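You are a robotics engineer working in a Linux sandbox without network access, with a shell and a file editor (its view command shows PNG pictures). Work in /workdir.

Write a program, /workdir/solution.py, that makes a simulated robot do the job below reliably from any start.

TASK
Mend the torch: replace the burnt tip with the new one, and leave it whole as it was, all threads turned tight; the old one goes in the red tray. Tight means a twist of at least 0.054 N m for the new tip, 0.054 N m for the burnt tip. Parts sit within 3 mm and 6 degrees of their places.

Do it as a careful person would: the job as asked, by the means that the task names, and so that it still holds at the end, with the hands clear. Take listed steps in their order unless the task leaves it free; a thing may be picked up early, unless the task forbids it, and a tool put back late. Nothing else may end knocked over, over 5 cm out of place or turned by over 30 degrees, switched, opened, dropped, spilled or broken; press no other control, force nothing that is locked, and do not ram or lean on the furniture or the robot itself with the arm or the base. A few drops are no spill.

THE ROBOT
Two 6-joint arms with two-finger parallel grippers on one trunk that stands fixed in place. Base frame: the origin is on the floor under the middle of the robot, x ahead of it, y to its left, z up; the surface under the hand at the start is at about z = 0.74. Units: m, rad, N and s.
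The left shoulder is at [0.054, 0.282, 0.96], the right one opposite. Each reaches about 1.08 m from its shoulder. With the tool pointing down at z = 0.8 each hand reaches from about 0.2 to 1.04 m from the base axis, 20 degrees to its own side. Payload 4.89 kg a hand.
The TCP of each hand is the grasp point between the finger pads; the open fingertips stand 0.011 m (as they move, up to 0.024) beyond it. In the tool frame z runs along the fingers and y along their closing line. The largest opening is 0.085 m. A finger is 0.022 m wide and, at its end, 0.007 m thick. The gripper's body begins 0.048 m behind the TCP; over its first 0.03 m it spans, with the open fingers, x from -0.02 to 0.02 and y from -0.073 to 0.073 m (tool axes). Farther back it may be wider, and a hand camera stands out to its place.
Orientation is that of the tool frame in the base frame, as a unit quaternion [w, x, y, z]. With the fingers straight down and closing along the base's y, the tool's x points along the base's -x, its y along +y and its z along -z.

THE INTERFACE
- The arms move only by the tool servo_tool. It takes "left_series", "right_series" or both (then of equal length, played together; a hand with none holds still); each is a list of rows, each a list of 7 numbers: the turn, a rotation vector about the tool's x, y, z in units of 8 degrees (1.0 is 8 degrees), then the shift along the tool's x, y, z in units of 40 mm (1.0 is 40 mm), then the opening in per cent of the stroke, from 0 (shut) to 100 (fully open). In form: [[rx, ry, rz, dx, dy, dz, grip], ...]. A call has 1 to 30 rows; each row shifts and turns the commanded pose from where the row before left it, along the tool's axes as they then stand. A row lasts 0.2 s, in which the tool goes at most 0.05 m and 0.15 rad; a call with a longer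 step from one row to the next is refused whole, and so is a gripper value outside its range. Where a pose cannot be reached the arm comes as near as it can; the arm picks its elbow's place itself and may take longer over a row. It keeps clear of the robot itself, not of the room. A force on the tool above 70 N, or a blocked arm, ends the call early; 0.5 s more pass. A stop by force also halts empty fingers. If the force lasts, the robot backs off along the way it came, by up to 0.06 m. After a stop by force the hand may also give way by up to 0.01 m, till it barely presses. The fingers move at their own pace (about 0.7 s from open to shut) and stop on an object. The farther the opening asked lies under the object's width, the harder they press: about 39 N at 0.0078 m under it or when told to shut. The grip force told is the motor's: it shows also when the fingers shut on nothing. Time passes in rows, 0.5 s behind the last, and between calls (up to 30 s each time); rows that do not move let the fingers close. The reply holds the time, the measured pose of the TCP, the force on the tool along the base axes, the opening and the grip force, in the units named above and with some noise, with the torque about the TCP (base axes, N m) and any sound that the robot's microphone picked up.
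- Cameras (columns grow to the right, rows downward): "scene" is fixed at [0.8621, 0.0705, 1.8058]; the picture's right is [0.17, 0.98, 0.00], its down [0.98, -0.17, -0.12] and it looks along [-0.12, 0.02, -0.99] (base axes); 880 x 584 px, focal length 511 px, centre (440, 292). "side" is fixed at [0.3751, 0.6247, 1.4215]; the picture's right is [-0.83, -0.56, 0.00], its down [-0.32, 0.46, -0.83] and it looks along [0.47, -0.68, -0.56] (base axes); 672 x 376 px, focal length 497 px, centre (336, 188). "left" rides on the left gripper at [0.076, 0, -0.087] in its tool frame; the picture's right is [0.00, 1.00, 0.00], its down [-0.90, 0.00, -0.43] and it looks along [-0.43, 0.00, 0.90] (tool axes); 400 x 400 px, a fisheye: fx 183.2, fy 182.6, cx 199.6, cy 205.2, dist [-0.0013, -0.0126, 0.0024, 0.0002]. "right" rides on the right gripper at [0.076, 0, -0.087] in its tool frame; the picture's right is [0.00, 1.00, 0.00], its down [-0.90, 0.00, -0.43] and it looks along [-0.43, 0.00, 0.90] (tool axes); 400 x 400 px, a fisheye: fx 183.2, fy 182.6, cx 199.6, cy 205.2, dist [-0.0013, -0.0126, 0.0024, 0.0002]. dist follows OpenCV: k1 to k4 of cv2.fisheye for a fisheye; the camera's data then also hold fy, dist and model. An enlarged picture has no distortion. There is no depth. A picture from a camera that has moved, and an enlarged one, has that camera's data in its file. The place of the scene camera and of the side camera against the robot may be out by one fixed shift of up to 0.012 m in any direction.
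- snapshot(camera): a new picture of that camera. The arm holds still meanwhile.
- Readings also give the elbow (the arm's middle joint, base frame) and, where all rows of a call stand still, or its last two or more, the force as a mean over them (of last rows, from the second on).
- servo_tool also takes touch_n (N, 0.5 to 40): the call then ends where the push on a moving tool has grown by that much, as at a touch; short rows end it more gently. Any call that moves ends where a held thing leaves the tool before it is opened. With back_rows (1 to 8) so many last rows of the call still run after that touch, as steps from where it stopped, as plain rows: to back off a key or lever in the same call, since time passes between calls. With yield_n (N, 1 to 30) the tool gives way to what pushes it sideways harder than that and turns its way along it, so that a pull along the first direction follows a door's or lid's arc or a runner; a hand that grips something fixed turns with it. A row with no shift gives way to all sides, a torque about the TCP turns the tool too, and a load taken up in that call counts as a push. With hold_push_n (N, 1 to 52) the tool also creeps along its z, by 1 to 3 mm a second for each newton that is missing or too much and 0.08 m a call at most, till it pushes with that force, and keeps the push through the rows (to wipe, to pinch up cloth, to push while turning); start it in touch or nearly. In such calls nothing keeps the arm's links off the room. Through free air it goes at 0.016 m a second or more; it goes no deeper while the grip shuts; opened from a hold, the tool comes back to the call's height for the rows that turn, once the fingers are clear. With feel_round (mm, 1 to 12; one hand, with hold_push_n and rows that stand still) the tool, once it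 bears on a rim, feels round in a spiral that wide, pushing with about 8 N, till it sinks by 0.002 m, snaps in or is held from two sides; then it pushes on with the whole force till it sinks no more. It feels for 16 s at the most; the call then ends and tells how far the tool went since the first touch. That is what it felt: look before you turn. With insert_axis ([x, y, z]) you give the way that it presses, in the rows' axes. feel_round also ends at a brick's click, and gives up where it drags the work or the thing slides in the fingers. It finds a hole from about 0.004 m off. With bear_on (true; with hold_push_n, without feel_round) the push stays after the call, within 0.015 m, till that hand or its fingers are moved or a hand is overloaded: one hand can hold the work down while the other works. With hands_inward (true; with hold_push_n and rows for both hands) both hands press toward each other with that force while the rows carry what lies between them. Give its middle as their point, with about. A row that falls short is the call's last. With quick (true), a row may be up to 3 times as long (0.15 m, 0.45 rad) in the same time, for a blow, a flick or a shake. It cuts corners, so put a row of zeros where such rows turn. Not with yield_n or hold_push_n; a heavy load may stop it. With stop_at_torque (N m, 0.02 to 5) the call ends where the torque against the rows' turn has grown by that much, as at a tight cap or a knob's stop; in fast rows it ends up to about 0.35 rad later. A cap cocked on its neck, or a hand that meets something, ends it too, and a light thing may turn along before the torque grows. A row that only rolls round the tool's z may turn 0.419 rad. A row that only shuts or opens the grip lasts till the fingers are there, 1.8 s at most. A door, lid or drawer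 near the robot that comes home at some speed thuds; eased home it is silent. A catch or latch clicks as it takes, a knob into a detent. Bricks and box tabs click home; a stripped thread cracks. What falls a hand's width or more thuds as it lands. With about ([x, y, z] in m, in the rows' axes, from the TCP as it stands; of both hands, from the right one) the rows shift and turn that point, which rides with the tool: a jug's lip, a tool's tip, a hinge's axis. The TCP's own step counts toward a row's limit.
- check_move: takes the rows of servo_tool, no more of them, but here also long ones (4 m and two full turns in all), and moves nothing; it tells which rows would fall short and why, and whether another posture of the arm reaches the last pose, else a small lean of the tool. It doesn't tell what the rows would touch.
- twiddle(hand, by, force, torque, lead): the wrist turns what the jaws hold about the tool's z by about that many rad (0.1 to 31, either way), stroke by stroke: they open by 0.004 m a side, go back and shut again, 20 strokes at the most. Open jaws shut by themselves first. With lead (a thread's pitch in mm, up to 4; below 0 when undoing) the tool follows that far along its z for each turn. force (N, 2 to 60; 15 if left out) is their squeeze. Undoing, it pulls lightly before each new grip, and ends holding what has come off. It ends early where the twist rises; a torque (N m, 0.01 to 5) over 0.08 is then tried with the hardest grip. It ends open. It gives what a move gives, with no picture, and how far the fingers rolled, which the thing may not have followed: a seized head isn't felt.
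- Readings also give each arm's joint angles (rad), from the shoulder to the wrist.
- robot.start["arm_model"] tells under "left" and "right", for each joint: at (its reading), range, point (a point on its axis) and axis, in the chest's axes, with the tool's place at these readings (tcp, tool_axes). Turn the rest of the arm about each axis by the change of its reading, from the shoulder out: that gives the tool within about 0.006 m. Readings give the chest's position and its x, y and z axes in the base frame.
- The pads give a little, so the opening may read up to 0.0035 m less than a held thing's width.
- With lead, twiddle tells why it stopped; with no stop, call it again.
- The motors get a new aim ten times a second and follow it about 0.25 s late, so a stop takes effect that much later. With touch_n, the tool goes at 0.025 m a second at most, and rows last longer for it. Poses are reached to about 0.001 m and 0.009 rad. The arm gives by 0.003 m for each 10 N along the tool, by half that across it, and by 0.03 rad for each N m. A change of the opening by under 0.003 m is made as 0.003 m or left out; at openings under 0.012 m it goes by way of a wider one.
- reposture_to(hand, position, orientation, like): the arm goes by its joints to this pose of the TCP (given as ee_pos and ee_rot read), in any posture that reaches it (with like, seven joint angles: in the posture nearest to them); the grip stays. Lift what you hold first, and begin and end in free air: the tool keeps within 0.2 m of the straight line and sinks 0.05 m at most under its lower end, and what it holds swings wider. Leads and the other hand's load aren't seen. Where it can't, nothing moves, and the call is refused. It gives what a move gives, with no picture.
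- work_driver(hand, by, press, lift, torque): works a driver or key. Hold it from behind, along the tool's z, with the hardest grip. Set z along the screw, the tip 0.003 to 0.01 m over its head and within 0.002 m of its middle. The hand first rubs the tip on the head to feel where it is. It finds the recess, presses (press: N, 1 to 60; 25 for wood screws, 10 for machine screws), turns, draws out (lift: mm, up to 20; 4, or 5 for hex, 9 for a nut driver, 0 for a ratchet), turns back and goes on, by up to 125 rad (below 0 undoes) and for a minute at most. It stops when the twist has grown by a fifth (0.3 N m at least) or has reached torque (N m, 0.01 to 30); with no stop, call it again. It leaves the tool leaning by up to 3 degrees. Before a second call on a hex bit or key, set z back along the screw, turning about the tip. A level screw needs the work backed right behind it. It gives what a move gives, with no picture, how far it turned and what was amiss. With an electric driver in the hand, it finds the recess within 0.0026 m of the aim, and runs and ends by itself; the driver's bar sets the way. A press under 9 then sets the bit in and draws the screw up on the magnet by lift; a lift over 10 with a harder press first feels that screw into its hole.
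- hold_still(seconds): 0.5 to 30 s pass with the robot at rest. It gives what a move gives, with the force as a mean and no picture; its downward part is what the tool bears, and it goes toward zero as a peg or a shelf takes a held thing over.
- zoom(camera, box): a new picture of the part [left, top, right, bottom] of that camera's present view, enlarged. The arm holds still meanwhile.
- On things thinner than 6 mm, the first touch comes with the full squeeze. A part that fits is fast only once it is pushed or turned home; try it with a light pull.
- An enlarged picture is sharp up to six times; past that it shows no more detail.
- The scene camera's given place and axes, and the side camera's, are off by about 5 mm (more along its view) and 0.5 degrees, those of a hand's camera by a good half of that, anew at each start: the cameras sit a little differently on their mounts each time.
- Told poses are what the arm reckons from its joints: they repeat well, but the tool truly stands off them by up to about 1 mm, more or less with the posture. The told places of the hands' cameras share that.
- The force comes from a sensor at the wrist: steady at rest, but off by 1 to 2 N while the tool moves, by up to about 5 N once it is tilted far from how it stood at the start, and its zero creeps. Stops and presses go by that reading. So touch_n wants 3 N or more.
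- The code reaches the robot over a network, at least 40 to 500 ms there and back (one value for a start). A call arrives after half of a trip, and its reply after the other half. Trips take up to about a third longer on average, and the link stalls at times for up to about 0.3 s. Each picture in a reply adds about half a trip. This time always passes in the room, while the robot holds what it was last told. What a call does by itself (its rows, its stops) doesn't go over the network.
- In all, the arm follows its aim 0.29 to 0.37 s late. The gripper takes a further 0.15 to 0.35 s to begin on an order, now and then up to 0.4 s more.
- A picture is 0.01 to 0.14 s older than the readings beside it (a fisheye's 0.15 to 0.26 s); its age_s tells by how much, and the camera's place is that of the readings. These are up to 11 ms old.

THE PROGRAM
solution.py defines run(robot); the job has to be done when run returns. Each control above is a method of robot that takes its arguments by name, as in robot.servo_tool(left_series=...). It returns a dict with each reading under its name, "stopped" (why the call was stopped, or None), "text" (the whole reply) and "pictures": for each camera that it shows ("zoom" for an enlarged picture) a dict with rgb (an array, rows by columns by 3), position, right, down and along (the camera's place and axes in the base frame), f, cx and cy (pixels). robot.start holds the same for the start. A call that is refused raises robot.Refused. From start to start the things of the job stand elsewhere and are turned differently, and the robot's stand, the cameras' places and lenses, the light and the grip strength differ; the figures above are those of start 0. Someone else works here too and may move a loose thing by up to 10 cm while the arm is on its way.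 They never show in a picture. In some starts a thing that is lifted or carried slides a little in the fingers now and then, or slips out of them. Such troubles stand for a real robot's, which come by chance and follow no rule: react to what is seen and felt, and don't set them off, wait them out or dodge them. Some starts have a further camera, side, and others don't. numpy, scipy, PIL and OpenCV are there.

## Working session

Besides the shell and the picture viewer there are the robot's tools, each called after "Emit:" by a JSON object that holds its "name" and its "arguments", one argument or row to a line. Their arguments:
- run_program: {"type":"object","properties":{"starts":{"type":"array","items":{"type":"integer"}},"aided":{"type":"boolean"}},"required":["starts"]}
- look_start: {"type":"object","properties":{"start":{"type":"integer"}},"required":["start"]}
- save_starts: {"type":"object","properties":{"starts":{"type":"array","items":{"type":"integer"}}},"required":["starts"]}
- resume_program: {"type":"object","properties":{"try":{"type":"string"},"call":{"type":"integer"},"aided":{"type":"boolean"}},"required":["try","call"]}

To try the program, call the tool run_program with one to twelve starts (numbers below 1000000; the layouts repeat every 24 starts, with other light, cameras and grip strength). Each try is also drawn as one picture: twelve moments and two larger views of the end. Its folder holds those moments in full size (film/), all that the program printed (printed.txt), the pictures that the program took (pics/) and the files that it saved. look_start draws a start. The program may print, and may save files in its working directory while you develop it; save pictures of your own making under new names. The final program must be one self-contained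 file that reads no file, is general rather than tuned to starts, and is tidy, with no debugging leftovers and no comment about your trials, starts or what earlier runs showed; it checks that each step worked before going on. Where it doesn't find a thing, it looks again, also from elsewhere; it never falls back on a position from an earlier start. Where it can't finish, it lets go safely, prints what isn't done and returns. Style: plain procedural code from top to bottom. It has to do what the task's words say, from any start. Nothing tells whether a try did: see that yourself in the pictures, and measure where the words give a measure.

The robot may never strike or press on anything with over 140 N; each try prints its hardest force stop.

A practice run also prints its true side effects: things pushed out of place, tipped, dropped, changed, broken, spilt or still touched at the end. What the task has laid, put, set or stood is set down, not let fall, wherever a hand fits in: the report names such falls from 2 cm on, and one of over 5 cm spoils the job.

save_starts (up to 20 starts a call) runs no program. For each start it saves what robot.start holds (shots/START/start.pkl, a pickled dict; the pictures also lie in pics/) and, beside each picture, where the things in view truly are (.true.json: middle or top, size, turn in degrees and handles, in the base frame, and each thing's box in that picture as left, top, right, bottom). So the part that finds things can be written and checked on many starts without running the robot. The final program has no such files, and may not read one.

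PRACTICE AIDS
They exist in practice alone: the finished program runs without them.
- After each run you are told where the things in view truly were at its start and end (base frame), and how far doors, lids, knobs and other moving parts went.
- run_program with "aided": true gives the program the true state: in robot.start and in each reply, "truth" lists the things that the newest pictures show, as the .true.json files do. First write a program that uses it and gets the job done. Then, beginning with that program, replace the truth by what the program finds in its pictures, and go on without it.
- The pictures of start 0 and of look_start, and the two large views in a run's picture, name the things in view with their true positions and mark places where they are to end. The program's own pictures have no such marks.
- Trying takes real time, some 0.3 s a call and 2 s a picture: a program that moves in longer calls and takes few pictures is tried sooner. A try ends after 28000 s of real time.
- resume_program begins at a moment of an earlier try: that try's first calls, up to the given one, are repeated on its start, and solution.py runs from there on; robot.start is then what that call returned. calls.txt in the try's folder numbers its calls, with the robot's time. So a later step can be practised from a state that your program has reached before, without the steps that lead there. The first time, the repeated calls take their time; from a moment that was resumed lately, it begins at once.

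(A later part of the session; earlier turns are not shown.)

```bash
cd /workdir; cat dev/a_head.py dev/b_motion.py dev/c_room.py
```

```text
"""Replace the burnt tip of a welding torch.

The hand cameras survey the bench. The new tip is stood on end where it can be taken from above; shroud and
diffuser are lifted off and stood aside; the burnt tip is unscrewed and laid in the red tray; then the new tip,
the diffuser and the shroud go onto the torch. Every part is looked at before it is taken and after it is let go.
"""
from contextlib import suppress
from itertools import product
from types import SimpleNamespace

import cv2
import numpy as np
from scipy import ndimage
from scipy.spatial import cKDTree
from scipy.spatial.transform import Rotation

UP = np.array([0.0, 0.0, 1.0])
DOWN = np.diag([-1.0, 1.0, -1.0])       # tool axes with the fingers straight down
SIDE = {"left": 1, "right": -1}
STROKE = 0.085
CAMERA = np.array([0.076, 0.0, -0.087])
TABLE = 0.74
HEADINGS = np.radians(np.arange(0, 360, 30))

# A part's frame has its origin at the foot and z along the part.
#   profile: (height, radius) in mm          rims: (height, radius, is it a bore) of the circles that show, in mm
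#   coloured: the stretch that has the colour, in mm        sure: the least likeness at which it counts as seen
#   hold: the TCP's height over the foot when it is taken from above
#   seat: the foot's height over the bench when it is on the torch        push: the force that seats it
TIP = dict(profile=[(0, 3.2), (0.6, 3.75), (8, 3.75), (8, 6.5), (24, 6.5), (24, 4.5), (39, 4.5), (44, 2.9)],
           rims=[(0, 3.4, False), (8, 6.5, False), (24, 6.5, False), (24, 4.5, False), (44, 2.9, False)],
           coloured=(2, 42), sure=0.7, length=0.044, width=0.012, hold=0.035, seat=0.117, push=8)
PARTS = {
    "shroud": dict(profile=[(0, 13.5), (55, 13.5), (69, 11)], colour="dark", coloured=(67, 68.5), sure=0.7,
                   rims=[(0, 13.5, False), (0, 11.2, True), (65.6, 11.6, False), (69, 11, False), (69, 8.4, True)],
                   length=0.069, width=0.027, hold=0.042, seat=0.095, push=20),
    "diffuser": dict(profile=[(0, 10), (34, 10)], colour="white", coloured=(2, 32), sure=0.55,
                     rims=[(0, 10, False), (0, 8, True), (28.8, 10, False), (34, 9.9, False), (34, 5.3, True)],
                     length=0.034, width=0.02, hold=0.03, seat=0.113, push=8),
    "burnt tip": dict(TIP, colour="dark"),
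    "new tip": dict(TIP, colour="copper"),
}
PITCH = 1.25                            # of the tip's thread, in mm
THREAD = 0.005                          # how far the tip sinks as it is screwed home
TIGHT = 0.1                             # N m

job = SimpleNamespace()                 # all that is known of the robot and the bench: see begin()


class Trouble(Exception):
    """A step did not work out."""


# ---------------------------------------------------------------- poses

def turn(axis, angle):
    return Rotation.from_euler(axis, angle).as_matrix()


def frame(position, axes=np.eye(3)):
    pose = np.eye(4)
    pose[:3, :3], pose[:3, 3] = axes, position
    return pose


def shifted(pose, by):
    return frame(pose[:3, 3] + by, pose[:3, :3])


def difference(start, end):
    return end[:3, 3] - start[:3, 3], Rotation.from_matrix(start[:3, :3].T @ end[:3, :3]).as_rotvec()


def carry(pose, points):
    return points @ pose[:3, :3].T + pose[:3, 3]


def unit(vectors):
    return vectors / (np.linalg.norm(vectors, axis=-1, keepdims=True) + 1e-12)


def shoulder(hand):
    return np.array([0.06, 0.42 * SIDE[hand], 0.96])


def bearing(hand, place):
    x, y, _ = place - shoulder(hand)
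    return np.arctan2(y, x)


def posture_of(hand, pose):
    """Arm heading, the wrist's reach and height, and the tool's pitch, lean and roll."""
    wrist = pose[:3, 3] - 0.242 * pose[:3, 2] - shoulder(hand)
    heading = np.arctan2(wrist[1], wrist[0]) + SIDE[hand] * np.arcsin(min(1, 0.134 / np.hypot(*wrist[:2])))
    back = turn("z", -heading)
    (_, _, xz), (yx, yy, yz), (_, _, zz) = back @ pose[:3, :3] @ DOWN
    pitch, lean, roll = np.arctan2(xz, zz), np.arctan2(-yz, np.hypot(yx, yy)), np.arctan2(yx, yy)
    reach, _, height = back @ wrist - 0.1 * np.array([np.cos(pitch), 0, -np.sin(pitch)])
    return np.array([heading, reach, height, pitch, lean, roll])


def pose_of(hand, posture):
    heading, reach, height, pitch, lean, roll = posture
    axes = turn("z", heading) @ turn("YXZ", [pitch, lean, roll]) @ DOWN
    wrist = np.array([reach, -0.134 * SIDE[hand], height]) + 0.1 * turn("y", pitch)[:, 0]
    return frame(shoulder(hand) + turn("z", heading) @ wrist + 0.242 * axes[:, 2], axes)


def reachable(hand, pose):
    heading, reach, height, pitch, lean, roll = posture_of(hand, pose)
    return (reach > 0.12 and np.hypot(reach, height) < 0.808 and abs(heading) < 1.2
            and abs(pitch) < 1.0 and abs(lean) < 0.9 and abs(roll) < 2.95)


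def fingertip(gap):
    """How far the fingertips stand beyond the TCP at this opening."""
    return -0.0334 + np.sqrt(0.0573 ** 2 - (gap / 2 - 0.0064) ** 2)


# ---------------------------------------------------------------- moving

def call(control, **arguments):
    try:
        reply = getattr(job.robot, control)(**arguments)
    except job.robot.Refused as refusal:
        raise Trouble(f"{control} was refused: {refusal}") from refusal
    if "left_ee_pos" in reply:
        job.readings = reply
    return reply


def tool(hand):
    w, x, y, z = job.readings[hand + "_ee_rot"]
    return frame(job.readings[hand + "_ee_pos"], Rotation.from_quat([x, y, z, w]).as_matrix())


def gap(hand):
    return job.readings[hand + "_finger_gap"]


def swing(hand, pose):
    """A measure of how much the arm has to move to get to a pose."""
    return np.abs(posture_of(hand, pose) - posture_of(hand, tool(hand))).sum()


def row(hand, start, end):
    step = np.linalg.inv(start) @ end
    rotation = Rotation.from_matrix(step[:3, :3]).as_rotvec()
    return [*(rotation / np.radians(8)).tolist(), *(step[:3, 3] / 0.04).tolist(), 100 * job.opening[hand] / STROKE]


def play(hand, poses, **options):
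    """Lead the tool through poses, the first of which is where it stands. Tells why it stopped, if it did."""
    rows = [row(hand, a, b) for a, b in zip(poses, poses[1:])]
    for first in range(0, len(rows), 30):
        stopped = call("servo_tool", **{hand + "_series": rows[first:first + 30]}, **options)["stopped"]
        if stopped:
            return stopped
    return None


def line(start, end, step):
    shift, rotation = difference(start, end)
    count = int(max(np.linalg.norm(shift) / step, np.linalg.norm(rotation) / 0.12)) + 1
    return [frame(start[:3, 3] + t * shift, start[:3, :3] @ Rotation.from_rotvec(t * rotation).as_matrix())
            for t in np.linspace(0, 1, count + 1)]


def sweep(hand, start, end):
    """Poses from start to end along the arm's own joints, which keeps within their ranges."""
    a, b = posture_of(hand, start), posture_of(hand, end)
    change = np.abs(b - a)
    distance = 0.9 * change[0] + np.hypot(*change[1:3]) + 0.27 * np.hypot(*change[3:5])
    count = int(max(distance / 0.04, (change[0] + change[5] + np.hypot(*change[3:5])) / 0.14)) + 1
    return [pose_of(hand, a + t * (b - a)) for t in np.linspace(0, 1, count + 1)]


def move(hand, goal, step=0.02, **options):
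    return play(hand, line(tool(hand), goal, step), **options)


def settle(hand, goal):
    """Work off what is left of the way to a pose, by parts, since the joints have some play."""
    for _ in range(3):
        start = tool(hand)
        shift, rotation = difference(start, goal)
        if np.linalg.norm(shift) < 0.0005 and np.linalg.norm(rotation) < 0.008:
            return
        move(hand, frame(start[:3, 3] + 0.6 * shift, start[:3, :3] @ Rotation.from_rotvec(0.6 * rotation).as_matrix()))


def set_opening(hand, width):
    job.opening[hand] = float(width)
    play(hand, [np.eye(4)] * 4)


# ---------------------------------------------------------------- keeping clear

def block(x, y, z, step=0.004):
    """Points that fill a box, given its ranges along the three axes."""
    axes = [np.linspace(low, high, int(np.ceil((high - low) / step)) + 1) for low, high in (x, y, z)]
    return np.stack(np.meshgrid(*axes, indexing="ij"), -1).reshape(-1, 3)


def tube(knots):
    """Points that fill a round body, given x, y, z and radius along its middle."""
    spine = np.concatenate([np.linspace(a, b, 40) for a, b in zip(knots, knots[1:])])
    points = block(*zip(spine.min(0)[:3] - 0.018, spine.max(0)[:3] + 0.018), 0.003)
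    distance, nearest = cKDTree(spine[:, :3]).query(points)
    return points[distance <= spine[nearest, 3]]


# The torch's frame stands on the bench under the head, with x toward the tail. Plate, clamps, trigger; handle and neck.
TORCH = np.concatenate([
    block((0.032, 0.22), (-0.04, 0.04), (0, 0.008)), block((0.092, 0.111), (-0.028, 0.028), (0, 0.066)),
    block((0.171, 0.19), (-0.028, 0.028), (0, 0.066)), block((0.115, 0.167), (-0.012, 0.012), (0.055, 0.072)),
    tube([(0.25, 0, 0.039, 0.018), (0.088, 0, 0.039, 0.018), (0.062, 0, 0.04, 0.01), (0.04, 0, 0.041, 0.01),
          (0.015, 0, 0.053, 0.01), (0.002, 0, 0.075, 0.01), (0, 0, 0.092, 0.015), (0, 0, 0.12, 0.007)])])
TRAY = block((-0.06, 0.06), (-0.045, 0.045), (0, 0.03))
TRAY = TRAY[(np.abs(TRAY[:, 0]) > 0.055) | (np.abs(TRAY[:, 1]) > 0.04)]
CELL = 0.003
BENCH = block((0.3, 1.2), (-0.6, 0.69), (0, 0), CELL)[:, :2].reshape(301, -1, 2)
LAYERS = np.arange(0.002, 0.28, 0.009)


def at_height(places, height):
    return np.concatenate([places, np.zeros_like(places[..., :1]) + TABLE + height], -1)


def voxels():
    """The middles of the cells that the space over the bench is parted into."""
    return np.stack([at_height(BENCH[::3, ::3], height) for height in LAYERS], 2)


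def skin(part):
    """Points on a part, in its own frame."""
    heights, radii = np.array(part.profile).T / 1000
    levels = np.union1d(heights, np.arange(0, part.length, 0.004))
    return np.array([turn("z", angle) @ [radius, 0, level]
                     for level, radius in zip(levels, np.interp(levels, heights, radii)) for angle in HEADINGS])


def claim(points):
    """These points are a known thing: its place need no longer count as taken by an unknown one."""
    job.solid[cKDTree(points[:, :2]).query(BENCH[::3, ::3])[0] < 0.012] = False


def map_obstacles(without=None):
    points = [voxels()[job.solid], carry(job.torch, TORCH), carry(job.tray, TRAY)]
    points += [carry(part.pose, part.skin) for part in job.parts
               if part.pose is not None and part is not without and part is not job.held]
    job.obstacles = cKDTree(np.concatenate(points))


def gripper(opening):
    """Points of the gripper in the tool frame, each with the distance that it has to keep."""
    if opening not in job.grippers:
        y, z = opening / 2, fingertip(opening)
        fingers = [(block((-0.011, 0.011), (y, y + 0.007), (z - 0.007, z), 0.007), 0.0015),
                   (block((-0.011, 0.011), (y, y + 0.014), (z - 0.037, z - 0.008), 0.008), 0.0025),
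                   (block((-0.018, 0.018), (y, y + 0.031), (-0.048, z - 0.039), 0.016), 0.004),
                   (block((-0.016, 0.016), (0.01, 0.066), (-0.085, -0.055), 0.02), 0.008)]
        pieces = fingers + [(points * [1, -1, 1], margin) for points, margin in fingers] + [
            (block((-0.055, -0.03), (-0.02, 0.02), (-0.14, -0.085), 0.025), 0.008),
            (block((0.04, 0.099), (-0.014, 0.014), (-0.127, -0.085), 0.02), 0.008),
            (block((0, 0), (0, 0), (-0.17, -0.1), 0.02), 0.046), (block((0, 0), (0, 0), (-0.242, -0.19), 0.03), 0.055)]
        job.grippers[opening] = np.array([[*point, margin] for points, margin in pieces for point in points])
    return job.grippers[opening]


def forearm(hand, pose):
    """Points along the wrist's housings and the forearm."""
    heading, reach, height = posture_of(hand, pose)[:3]
    stretch = np.hypot(reach, height)
    rise = np.arctan2(height, reach) + np.arccos(np.clip((stretch ** 2 + 0.027) / (0.85 * stretch), -1, 1))
    elbow, wrist = 0.425 * np.array([np.cos(rise), 0, np.sin(rise)]), np.array([reach, 0, height])
    across = np.array([0, 0.1 * SIDE[hand], 0])
    points = np.r_[np.linspace(wrist, elbow, 8), np.linspace(wrist + 0.2 * across, wrist - 1.34 * across, 4)]
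    return carry(frame(shoulder(hand), turn("z", heading)), points)


def room(hand, pose, opening, load=None):
    """The least distance to spare between the arm, with any load, and the things on the bench."""
    if not reachable(hand, pose):
        return -1.0
    shape, arm = gripper(opening), forearm(hand, pose)
    points, margins = np.r_[carry(pose, shape[:, :3]), arm], np.r_[shape[:, 3], np.full(len(arm), 0.065)]
    if (points[:, 2] - margins).min() < TABLE - 0.001:
        return -1.0
    if load is not None:
        points = np.r_[points, carry(pose @ job.grip.in_hand, load.skin[::5])]
        margins = np.r_[margins, np.full(len(points) - len(margins), 0.002)]
    return min(0.03, (job.obstacles.query(points, distance_upper_bound=0.1)[0] - margins).min())


def option(hand, pose, merit, opening, away=0 * UP, **more):
    """A pose to work at with some opening, come at from the side given by away."""
    return SimpleNamespace(hand=hand, pose=pose, merit=merit, opening=min(STROKE, round(opening, 3)), away=away, **more)


def choose(options, complaint):
    """The option with most merit and most room, on the way to it too. Those that have failed before come last."""
    for each in options:
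        each.merit -= 0.02 * sum(np.abs(each.pose - failed).max() < 0.05 for failed in job.failed)
    best, most = None, -np.inf
    for each in sorted(options, key=lambda each: -each.merit):
        worth, distance = each.merit + 0.023, np.linalg.norm(each.away)
        if worth <= most:
            break
        low = distance > 0 and each.pose[2, 3] < TABLE + 0.07
        climb_out = [each.away + lift * UP for lift in (0.025, 0.05, 0.075) if low]
        for offset in [*np.linspace(0, each.away, int(distance / 0.012) + 1), *climb_out]:
            spare = room(each.hand, shifted(each.pose, offset), each.opening)
            worth = min(worth, each.merit + spare + 2 * min(spare, 0.004))
            if spare <= 0 or worth <= most:
                break
        else:
            best, most = each, worth
    if best is None:
        raise Trouble(complaint)
    job.chosen = best
    return best


def raised(hand, pose, level, pulled_in):
    """A pose lifted to a level, and drawn toward the shoulder as far as the arm's reach asks, or more."""
    posture = posture_of(hand, shifted(pose, (level - pose[2, 3]) * UP))
    posture[1] = min(posture[1], np.sqrt(0.8 ** 2 - posture[2] ** 2) - pulled_in)
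    return pose_of(hand, posture)


def travel(hand, goal):
    """Take the tool to a pose through free air, by the lowest way that is clear, with room for a load to slide."""
    start, opening = tool(hand), round(max(gap(hand), job.opening[hand]), 3)

    def least_room(poses):
        return min(min(room(hand, pose, opening, job.held), pose[2, 3] - TABLE - 0.065) for pose in poses)

    wanted = min(0.015, least_room([start, goal]) - 0.002)
    best, most = None, min(wanted, 0) - 1e-6
    for pulled_in, lift in product((0, 0.15), (0, 0.03, 0.06, 0.1, 0.15, 0.2, 0.28)):
        level = max(start[2, 3], goal[2, 3]) + lift + (0 if job.held is None else 0.02)
        corners = [start, raised(hand, start, level, pulled_in), raised(hand, goal, level, pulled_in), goal]
        route = [pose for a, b in zip(corners, corners[1:]) for pose in sweep(hand, a, b)]
        spare = least_room(route)
        if spare > most:
            best, most = route, spare
        if spare >= wanted:
            break
    if best is None:
        raise Trouble("the arm finds no clear way")
    stopped = play(hand, best + [goal])
    shift, rotation = difference(tool(hand), goal)
    if stopped or np.linalg.norm(shift) > 0.01 or np.linalg.norm(rotation) > 0.08:
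        raise Trouble(f"the {hand} arm did not get where it was sent ({stopped})")


def park(hand):
    job.opening[hand] = STROKE
    travel(hand, frame([0.33, 0.36 * SIDE[hand], 1.12], DOWN))


def use(hand):
    """One arm works at a time, while the other waits at its side."""
    if job.busy not in (None, hand):
        park(job.busy)
    job.busy = hand
```

```bash
cd /workdir; cat dev/e_handle.py
```

```text
# ---------------------------------------------------------------- handling

HOVER, LOW_HOVER = 0.08, 0.05


def mounted(part):
    return over_head(middle(part))


def is_tip(part):
    return part.name.endswith("tip")


def hold(pose, merit, span, width=None, in_part=None, stands=False, from_above=False):
    """A way to hold a part, given the tool's pose in the part's frame.

    span: the opening once the fingers have shut        width: the opening that they need on the way
    in_part: the tool's pose in that frame after they have shut, if that turns the part
    stands: can the part be stood on end from this hold?
    """
    facts = dict(in_hand=np.linalg.inv(pose if in_part is None else in_part), span=span, stands=stands,
                 from_above=from_above)
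    return pose, merit, width or span, facts


def lying_holds(part):
    """Holds on a lying part, whose x points up.

    From a plain slanted one it can be stood on end. The random ones, rolled, askew or end to end, are for tight places.
    """
    station = max(0.0205, part.length / 2 - 0.002)
    plain = [(slant, 0, 0, 0, 0.37) for slant in (0.87, 0.78, 0, -0.5)]
    odd = job.random.uniform((-0.95, -0.014, -0.17, -0.5, 0.25), (0.95, 0.014, 0.17, 0.5, 0.37), (400, 5))
    for (slant, along, roll, skew, depth), flip in product([*plain, *odd], (0, np.pi)):
        axes, steepness = turn("y", -np.pi / 2 - slant), max(0, 1 - abs(slant) / 0.7)
        lowest_edge = np.array([-depth * part.width, 0, 0.011 * np.sign(slant) * steepness])
        fingertips = frame(lowest_edge - 0.011 * np.sign(slant) * axes[:, 0], axes @ turn("z", flip))
        merit = 0.03 * depth - 0.3 * abs(along) - 0.02 * abs(skew)
        across, origin = fingertips @ frame(-fingertip(part.width) * UP), frame((station + along) * UP)
        stands = slant > 0.7 and along == 0 and abs(part.pose[2, 2]) < 0.01
        yield hold(origin @ frame(0, turn("xz", [skew, roll])) @ across, merit + 0.015 * stands - 0.02 * abs(roll),
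                   part.width, part.width + 0.026 * abs(skew), origin @ across, stands)
        crosswise = frame(part.length / 2 * UP, turn("x", np.pi / 2 + 0.6 * skew)) @ frame(0.4 * along * steepness * UP)
        yield hold(crosswise @ fingertips @ frame(-fingertip(part.length) * UP), merit - 0.01, part.length)


def standing_holds(part):
    """Holds on a standing part: straight from above or, for tight places on the bench, slanted."""
    for yaw in HEADINGS:
        yield hold(frame(part.hold * UP, turn("z", yaw) @ DOWN), 0, part.width, stands=True, from_above=True)
        for slant in () if mounted(part) else (-0.8, -0.5, -0.25, 0.25, 0.5, 0.8):
            pads = frame(0.6 * part.length * UP, turn("ZY", [yaw, slant]) @ DOWN)
            yield hold(pads @ frame(-0.014 * UP), -0.03, part.width, stands=True)


def grasps(part):
    """All the ways to take a part: by either hand, from above or along the fingers, opened wide or just enough."""
    holds, distance = (standing_holds(part), HOVER) if upright(part) else (lying_holds(part), LOW_HOVER)
    hands = job.hands[:1] if mounted(part) else job.hands
    for (in_part, merit, width, facts), (rank, hand) in product(holds, enumerate(hands)):
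        pose = part.pose @ in_part
        if reachable(hand, pose):
            merit -= 0.006 * rank + 0.0005 * swing(hand, pose)
            back = -pose[:3, 2]
            for cost, slack, away in ((0, 0.016, UP), (0.003, 0.016, back), (0.005, 0.008, UP), (0.008, 0.008, back)):
                yield option(hand, pose, merit - cost, width + slack, distance * away, **facts)


def come_in(goal, beyond):
    """Bring the tool to a chosen pose and a little beyond, feeling its way. Tells how far short of it it stopped."""
    way = unit(goal.away)
    near = shifted(goal.pose, 0.008 * way)
    if not move(goal.hand, near, 0.005, touch_n=5):
        settle(goal.hand, near)
        move(goal.hand, shifted(goal.pose, -beyond * way), 0.001, touch_n=4)
    return (tool(goal.hand) - goal.pose)[:3, 3] @ way


def withdraw(by):
    return move(job.busy, shifted(tool(job.busy), by), 0.005, touch_n=30)


def apparent_slide(part):
    """How much lower than thought a part held from above shows between the fingers, and how well it shows."""
    pose, slides = tool(job.busy), np.arange(-0.008, 0.025, 0.00025)
    centre = carry(pose @ job.grip.in_hand, part.length / 2 * UP)
    view = zoom(snapshot(job.busy, with_squint=False), centre, 0.045)
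    middles = centre + np.outer(slides, pose[:3, 2])
    scores = np.mean([likeness(part, view, blur)(middles, -pose[:3, 2]) for blur in BLURS[1:]], 0)
    return slides[scores.argmax()], scores.max()


def check_hold():
    """Make sure that the part is still in the fingers, and note if it has slid in them."""
    part, grip = job.held, job.grip
    if gap(job.busy) < 0.4 * part.width:
        raise Trouble(f"the {part.name} is no longer in the fingers")
    if grip.from_above:
        slide, score = apparent_slide(part)
        if score > 0.3 and abs(slide - grip.bias) > 0.0035:
            grip.in_hand = shifted(grip.in_hand, (slide - grip.bias) * UP)


def twist(hand, **arguments):
    """Turn a tip along its thread until the wrist has a reason to stop, and give that reason."""
    for _ in range(4):
        stopped = call("twiddle", hand=hand, **arguments)["stopped"] or ""
        job.opening[hand] = 0.0 if gap(hand) < 0.016 else gap(hand)
        if stopped:
            break
        pose = tool(hand)
        settle(hand, frame([*job.torch[:2, 3], pose[2, 3]], turn("z", np.arctan2(-pose[0, 1], pose[1, 1])) @ DOWN))
    return stopped


def take(part):
    """Grip a part, unscrew it if it is a tip on the torch, and lift it clear."""
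    map_obstacles(without=part)
    job.grip = grip = choose(list(grasps(part)), f"the {part.name} can't be reached")
    hand = grip.hand
    use(hand)
    map_obstacles()
    job.opening[hand] = grip.opening
    travel(hand, shifted(grip.pose, grip.away))
    if not still_there(part):
        raise Trouble(f"the {part.name} does not show under the hand")
    if come_in(grip, 0) > 0.003:
        raise Trouble(f"the fingers met something on the way to the {part.name}")
    settle(hand, grip.pose)
    set_opening(hand, 0)
    if not 0.55 * grip.span < gap(hand) < grip.span + 0.004:
        raise Trouble(f"the fingers missed the {part.name}")
    grip.stands = grip.stands and gap(hand) > part.width - 0.002
    if grip.from_above:
        grip.bias = apparent_slide(part)[0]
    if mounted(part) and is_tip(part) and "come off" not in twist(hand, by=-31, force=30, lead=-PITCH):
        raise Trouble(f"the {part.name} did not come off its thread")
    job.held = part
    stopped = withdraw(grip.away)
    check_hold()
    if stopped:
        job.held = None
        raise Trouble(f"the {part.name} does not come free")


def resting(part, axes, place):
    """The tool's pose at which the held part, turned to these axes, rests with its middle over a place."""
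    foot = place - axes[:, 2] * part.length / 2
    foot[2] = place[2] - (part.skin @ axes[2]).min()
    return frame(foot, axes) @ np.linalg.inv(job.grip.in_hand)


def release(pose, merit, height=LOW_HOVER):
    """The option to let go of the held part at a pose, coming down from a height."""
    return option(job.busy, pose, merit, job.grip.span + 0.016, height * UP)


def let_go(part, goal):
    part.pose, job.held = tool(goal.hand) @ job.grip.in_hand, None
    set_opening(goal.hand, goal.opening)
    withdraw(goal.away)


def set_down(part, options, complaint):
    """Carry the held part to the best of these poses, lower it until it bears, and let go."""
    map_obstacles()
    goal = choose(options, complaint)
    travel(goal.hand, shifted(goal.pose, goal.away))
    check_hold()
    if come_in(goal, 0.006) > 0.025:
        raise Trouble(f"the {part.name} met something on its way down")
    check_hold()
    let_go(part, goal)


def put_aside(part):
    """Stand the held part on open bench; if it can't stand from this hold, lay it so that the next hold serves."""
    map_obstacles()
    hand, here = job.busy, tool(job.busy)[:3, 3]
    spots = at_height(BENCH[::10, ::10].reshape(-1, 2), 0.001)
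    spots = spots[spots[:, 0] > job.front + 0.12]
    spare = job.obstacles.query(spots)[0]
    detours = sum(np.linalg.norm(spots - place, axis=1) for place in (here, job.torch[:3, 3]))
    merits = 0.5 * np.minimum(spare, 0.1) - 0.05 * detours
    open_spots = [index for index in np.argsort(-merits)
                  if spare[index] > 0.04 and reachable(job.hands[0], frame(spots[index] + 0.2 * UP, DOWN))]
    options = []
    for index, yaw in product(open_spots[:60], HEADINGS):
        next_hold = frame(spots[index] + 0.03 * UP, turn("ZY", [yaw, 0.8]) @ DOWN)
        ways = [(turn("ZY", [yaw + np.pi, -np.pi / 2]), 1 if room(job.hands[0], next_hold, 0.04) > 0.01 else 2)]
        if job.grip.stands:
            ways.append((turn("z", yaw), 0))
        for axes, cost in ways:
            pose = resting(part, axes, spots[index])
            options.append(release(pose, merits[index] - cost - 0.001 * swing(hand, pose)))
    set_down(part, options, f"there is no room to put the {part.name} down")


def back_off():
    """After a failed step: note a part that has left the fingers as lost, and take the hand back the way it came."""
    hand, part, goal = job.busy, job.held, job.chosen
    job.failed.append(goal.pose)
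    if part is not None and gap(hand) < 0.4 * part.width:
        part.pose, part.last, job.held = None, at_height(tool(hand)[:2, 3], 0.01), None
    if job.held is None:
        set_opening(hand, goal.opening)
    way = np.linalg.norm(goal.away)
    withdraw(unit(goal.away) * max(0, way - np.linalg.norm(difference(tool(hand), goal.pose)[0])))


# ---------------------------------------------------------------- the steps of the job

def stands_ready(part):
    """Does the part stand on the bench, where the hand that works on the torch can take it?"""
    return (upright(part) and part.pose[2, 3] < TABLE + 0.012
            and reachable(job.hands[0], frame(part.pose[:3, 3] + 0.15 * UP, DOWN)))


def stand_aside(part):
    take(part)
    put_aside(part)


def take_shroud_off(shroud):
    """The diffuser can catch in the shroud and come along. It comes free when pushed back, or else on the bench."""
    diffuser = job.parts[1]
    take(shroud)
    for _ in range(4):
        if not mounted(shroud) or still_there(diffuser):
            return put_aside(shroud)
        come_in(job.grip, 0)
        withdraw(job.grip.pose[:3, 3] + job.grip.away - tool(job.busy)[:3, 3])
    put_aside(shroud)
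    if not examine(diffuser, middle(diffuser)):
        diffuser.pose = shroud.pose
        stand_aside(shroud)


def in_tray(part):
    locate_tray()
    x, y, z = carry(np.linalg.inv(job.tray), middle(part))
    return abs(x) < 0.055 and abs(y) < 0.04 and z < 0.03


def discard(part):
    """Take a part and lower it into the tray, leaning or lying, so that it comes to rest near the middle."""
    take(part)
    locate_tray()
    options, places = [], product((0, -0.015, 0.015), (0, -0.008, 0.008))
    for (x, y), yaw, lean, spin in product(places, HEADINGS, (0.5, np.pi / 2), HEADINGS[::3]):
        axes = turn("ZYZ", [yaw, -lean, spin])
        topples_by = 0.03 * np.cos(lean) * axes[:, 2] * [1, 1, 0]
        pose = resting(part, axes, carry(job.tray, np.array([x, y, 0.004])) - topples_by)
        options.append(release(pose, -0.2 * np.hypot(x, y) - 0.001 * swing(job.busy, pose)))
    set_down(part, options, "the hand does not get into the tray")
    part.pose, part.last = None, job.tray[:3, 3] + 0.01 * UP


def seated(part):
    return mounted(part) and part.home and abs(part.pose[2, 3] - TABLE - part.seat) < 0.0025


def install(part):
    """Take a part and seat it on the torch; a tip is screwed tight. If the hold won't do, stand the part up first."""
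    take(part)
    if not (job.grip.from_above and (mounted(part) or stands_ready(part))):
        return put_aside(part)
    hand, seat = job.busy, job.torch[:3, 3] + (part.seat + THREAD * is_tip(part)) * UP
    map_obstacles()
    poses = [frame(seat, turn("z", yaw)) @ np.linalg.inv(job.grip.in_hand) for yaw in HEADINGS]
    goal = choose([release(pose, -0.001 * swing(hand, pose), HOVER) for pose in poses], "the torch can't be reached")
    travel(hand, shifted(goal.pose, goal.away))
    check_hold()
    settle(hand, shifted(goal.pose, goal.away))
    come_in(goal, 0.002)
    for _ in range(3):
        call("servo_tool", **{hand + "_series": [[0] * 7] * 5}, hold_push_n=part.push, feel_round=4)
        check_hold()
        if (tool(hand) @ job.grip.in_hand)[2, 3] < seat[2] + (0.0015 if is_tip(part) else 0.004):
            break
    else:
        raise Trouble(f"the {part.name} does not go onto the torch")
    if is_tip(part):
        part.pose, job.held = frame(seat), None
        part.home = "torque asked" in twist(hand, by=31, force=15, lead=PITCH, torque=TIGHT)
    else:
        part.home = True
    let_go(part, goal)


def achieve(part, done, act):
    """Look at a part and act on it, over and again, until it is seen to be as it should."""
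    for _ in range(16):
        try:
            if job.held is not None:
                put_aside(job.held)
            if not locate(part):
                break
            if done(part):
                return
            act(part)
        except Trouble as trouble:
            print("Trying again:", trouble)
            back_off()
    raise Trouble(f"the {part.name} did not get to its place")


def find_things(shroud, new_tip):
    """Survey the bench, map what stands on it, and measure where the torch's head is."""
    for hand in SIDE:
        calibrate(hand)
    views = job.first_views
    for scatter in (0, 0.06, 0.12):
        views += survey(scatter)
        job.torch, job.tray = match_patches(views, TORCH_PATCHES), match_patches(views, TRAY_PATCHES)
        tips = sightings(views, new_tip)
        if job.torch is None or job.tray is None or len(tips) == 0:
            continue
        job.solid[:] = True
        for view in views:
            carve(view)
        job.front = np.percentile(BENCH[::3, ::3, 0][~job.solid[:, :, 0]], 1)
        job.solid[BENCH[::3, ::3, 0] < job.front] = False
        claim(np.r_[carry(job.torch, TORCH), carry(job.tray, block((-0.06, 0.06), (-0.045, 0.045), (0, 0)))])
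        job.hands = sorted(SIDE, key=lambda hand: np.linalg.norm(job.torch[:3, 3] - shoulder(hand)))
        for part in job.parts:
            part.pose = None if part is new_tip else frame(job.torch[:3, 3] + part.seat * UP)
        new_tip.last = tips[0]
        if measure_head(shroud):
            return
    raise Trouble("the torch, the red tray or the new tip is nowhere to be seen")


def finish():
    """Put down whatever is still held, if need be right where the hand is, and take the hand away from the work."""
    if job.held is not None:
        with suppress(Trouble):
            put_aside(job.held)
    if job.held is not None:
        start = tool(job.busy)
        move(job.busy, shifted(start, (TABLE - start[2, 3]) * UP), 0.005, touch_n=4)
        let_go(job.held, release(tool(job.busy), 0))
    with suppress(Trouble):
        park(job.busy)


def begin(robot):
    job.robot, job.readings, job.random = robot, robot.start, np.random.default_rng(0)
    job.opening = dict.fromkeys(SIDE, STROKE)           # what each gripper was last told
    job.mount = dict.fromkeys(SIDE, np.zeros(3))        # each camera's offset, measured on the fingers
    job.squint = dict.fromkeys(SIDE, np.zeros(3))       # its further offset, measured on the torch
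    job.mat = {}                                        # the bench's colour in each camera
    job.first_views = []                                # the first survey
    job.torch = job.tray = job.front = None             # their poses, and the x of the bench's front edge
    job.solid = np.zeros(voxels().shape[:3], bool)      # space that unknown things may take up
    job.obstacles = cKDTree(np.zeros((1, 3)))           # points on everything that is to be kept clear of
    job.grippers = {}                                   # the gripper's shape at each opening
    job.hands, job.busy = list(SIDE), None              # the hands, nearer to the torch first; the one at work
    job.held = job.grip = None                          # the part in that hand, and how it was taken
    job.chosen, job.failed = None, []                   # the option chosen last, and poses that did not work out
    job.parts = [SimpleNamespace(name=name, pose=None, last=None, home=False, **facts) for name, facts in PARTS.items()]
    for part in job.parts:
        part.skin = skin(part)


def run(robot):
    begin(robot)
    shroud, diffuser, burnt_tip, new_tip = job.parts
    steps = [("stand the new tip on end", new_tip, stands_ready, stand_aside),
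             ("take the shroud off", shroud, stands_ready, take_shroud_off),
             ("take the diffuser off", diffuser, stands_ready, stand_aside),
             ("unscrew the burnt tip and lay it in the red tray", burnt_tip, in_tray, discard),
             ("screw the new tip in tight", new_tip, seated, install),
             ("put the diffuser back", diffuser, seated, install),
             ("put the shroud back", shroud, seated, install)]
    try:
        find_things(shroud, new_tip)
        while steps:
            achieve(*steps[0][1:])
            steps.pop(0)
        print("The torch is mended.")
    except Trouble as trouble:
        print(f"Stopped: {trouble}. Not done:", "; ".join(step[0] for step in steps))
    finish()
```

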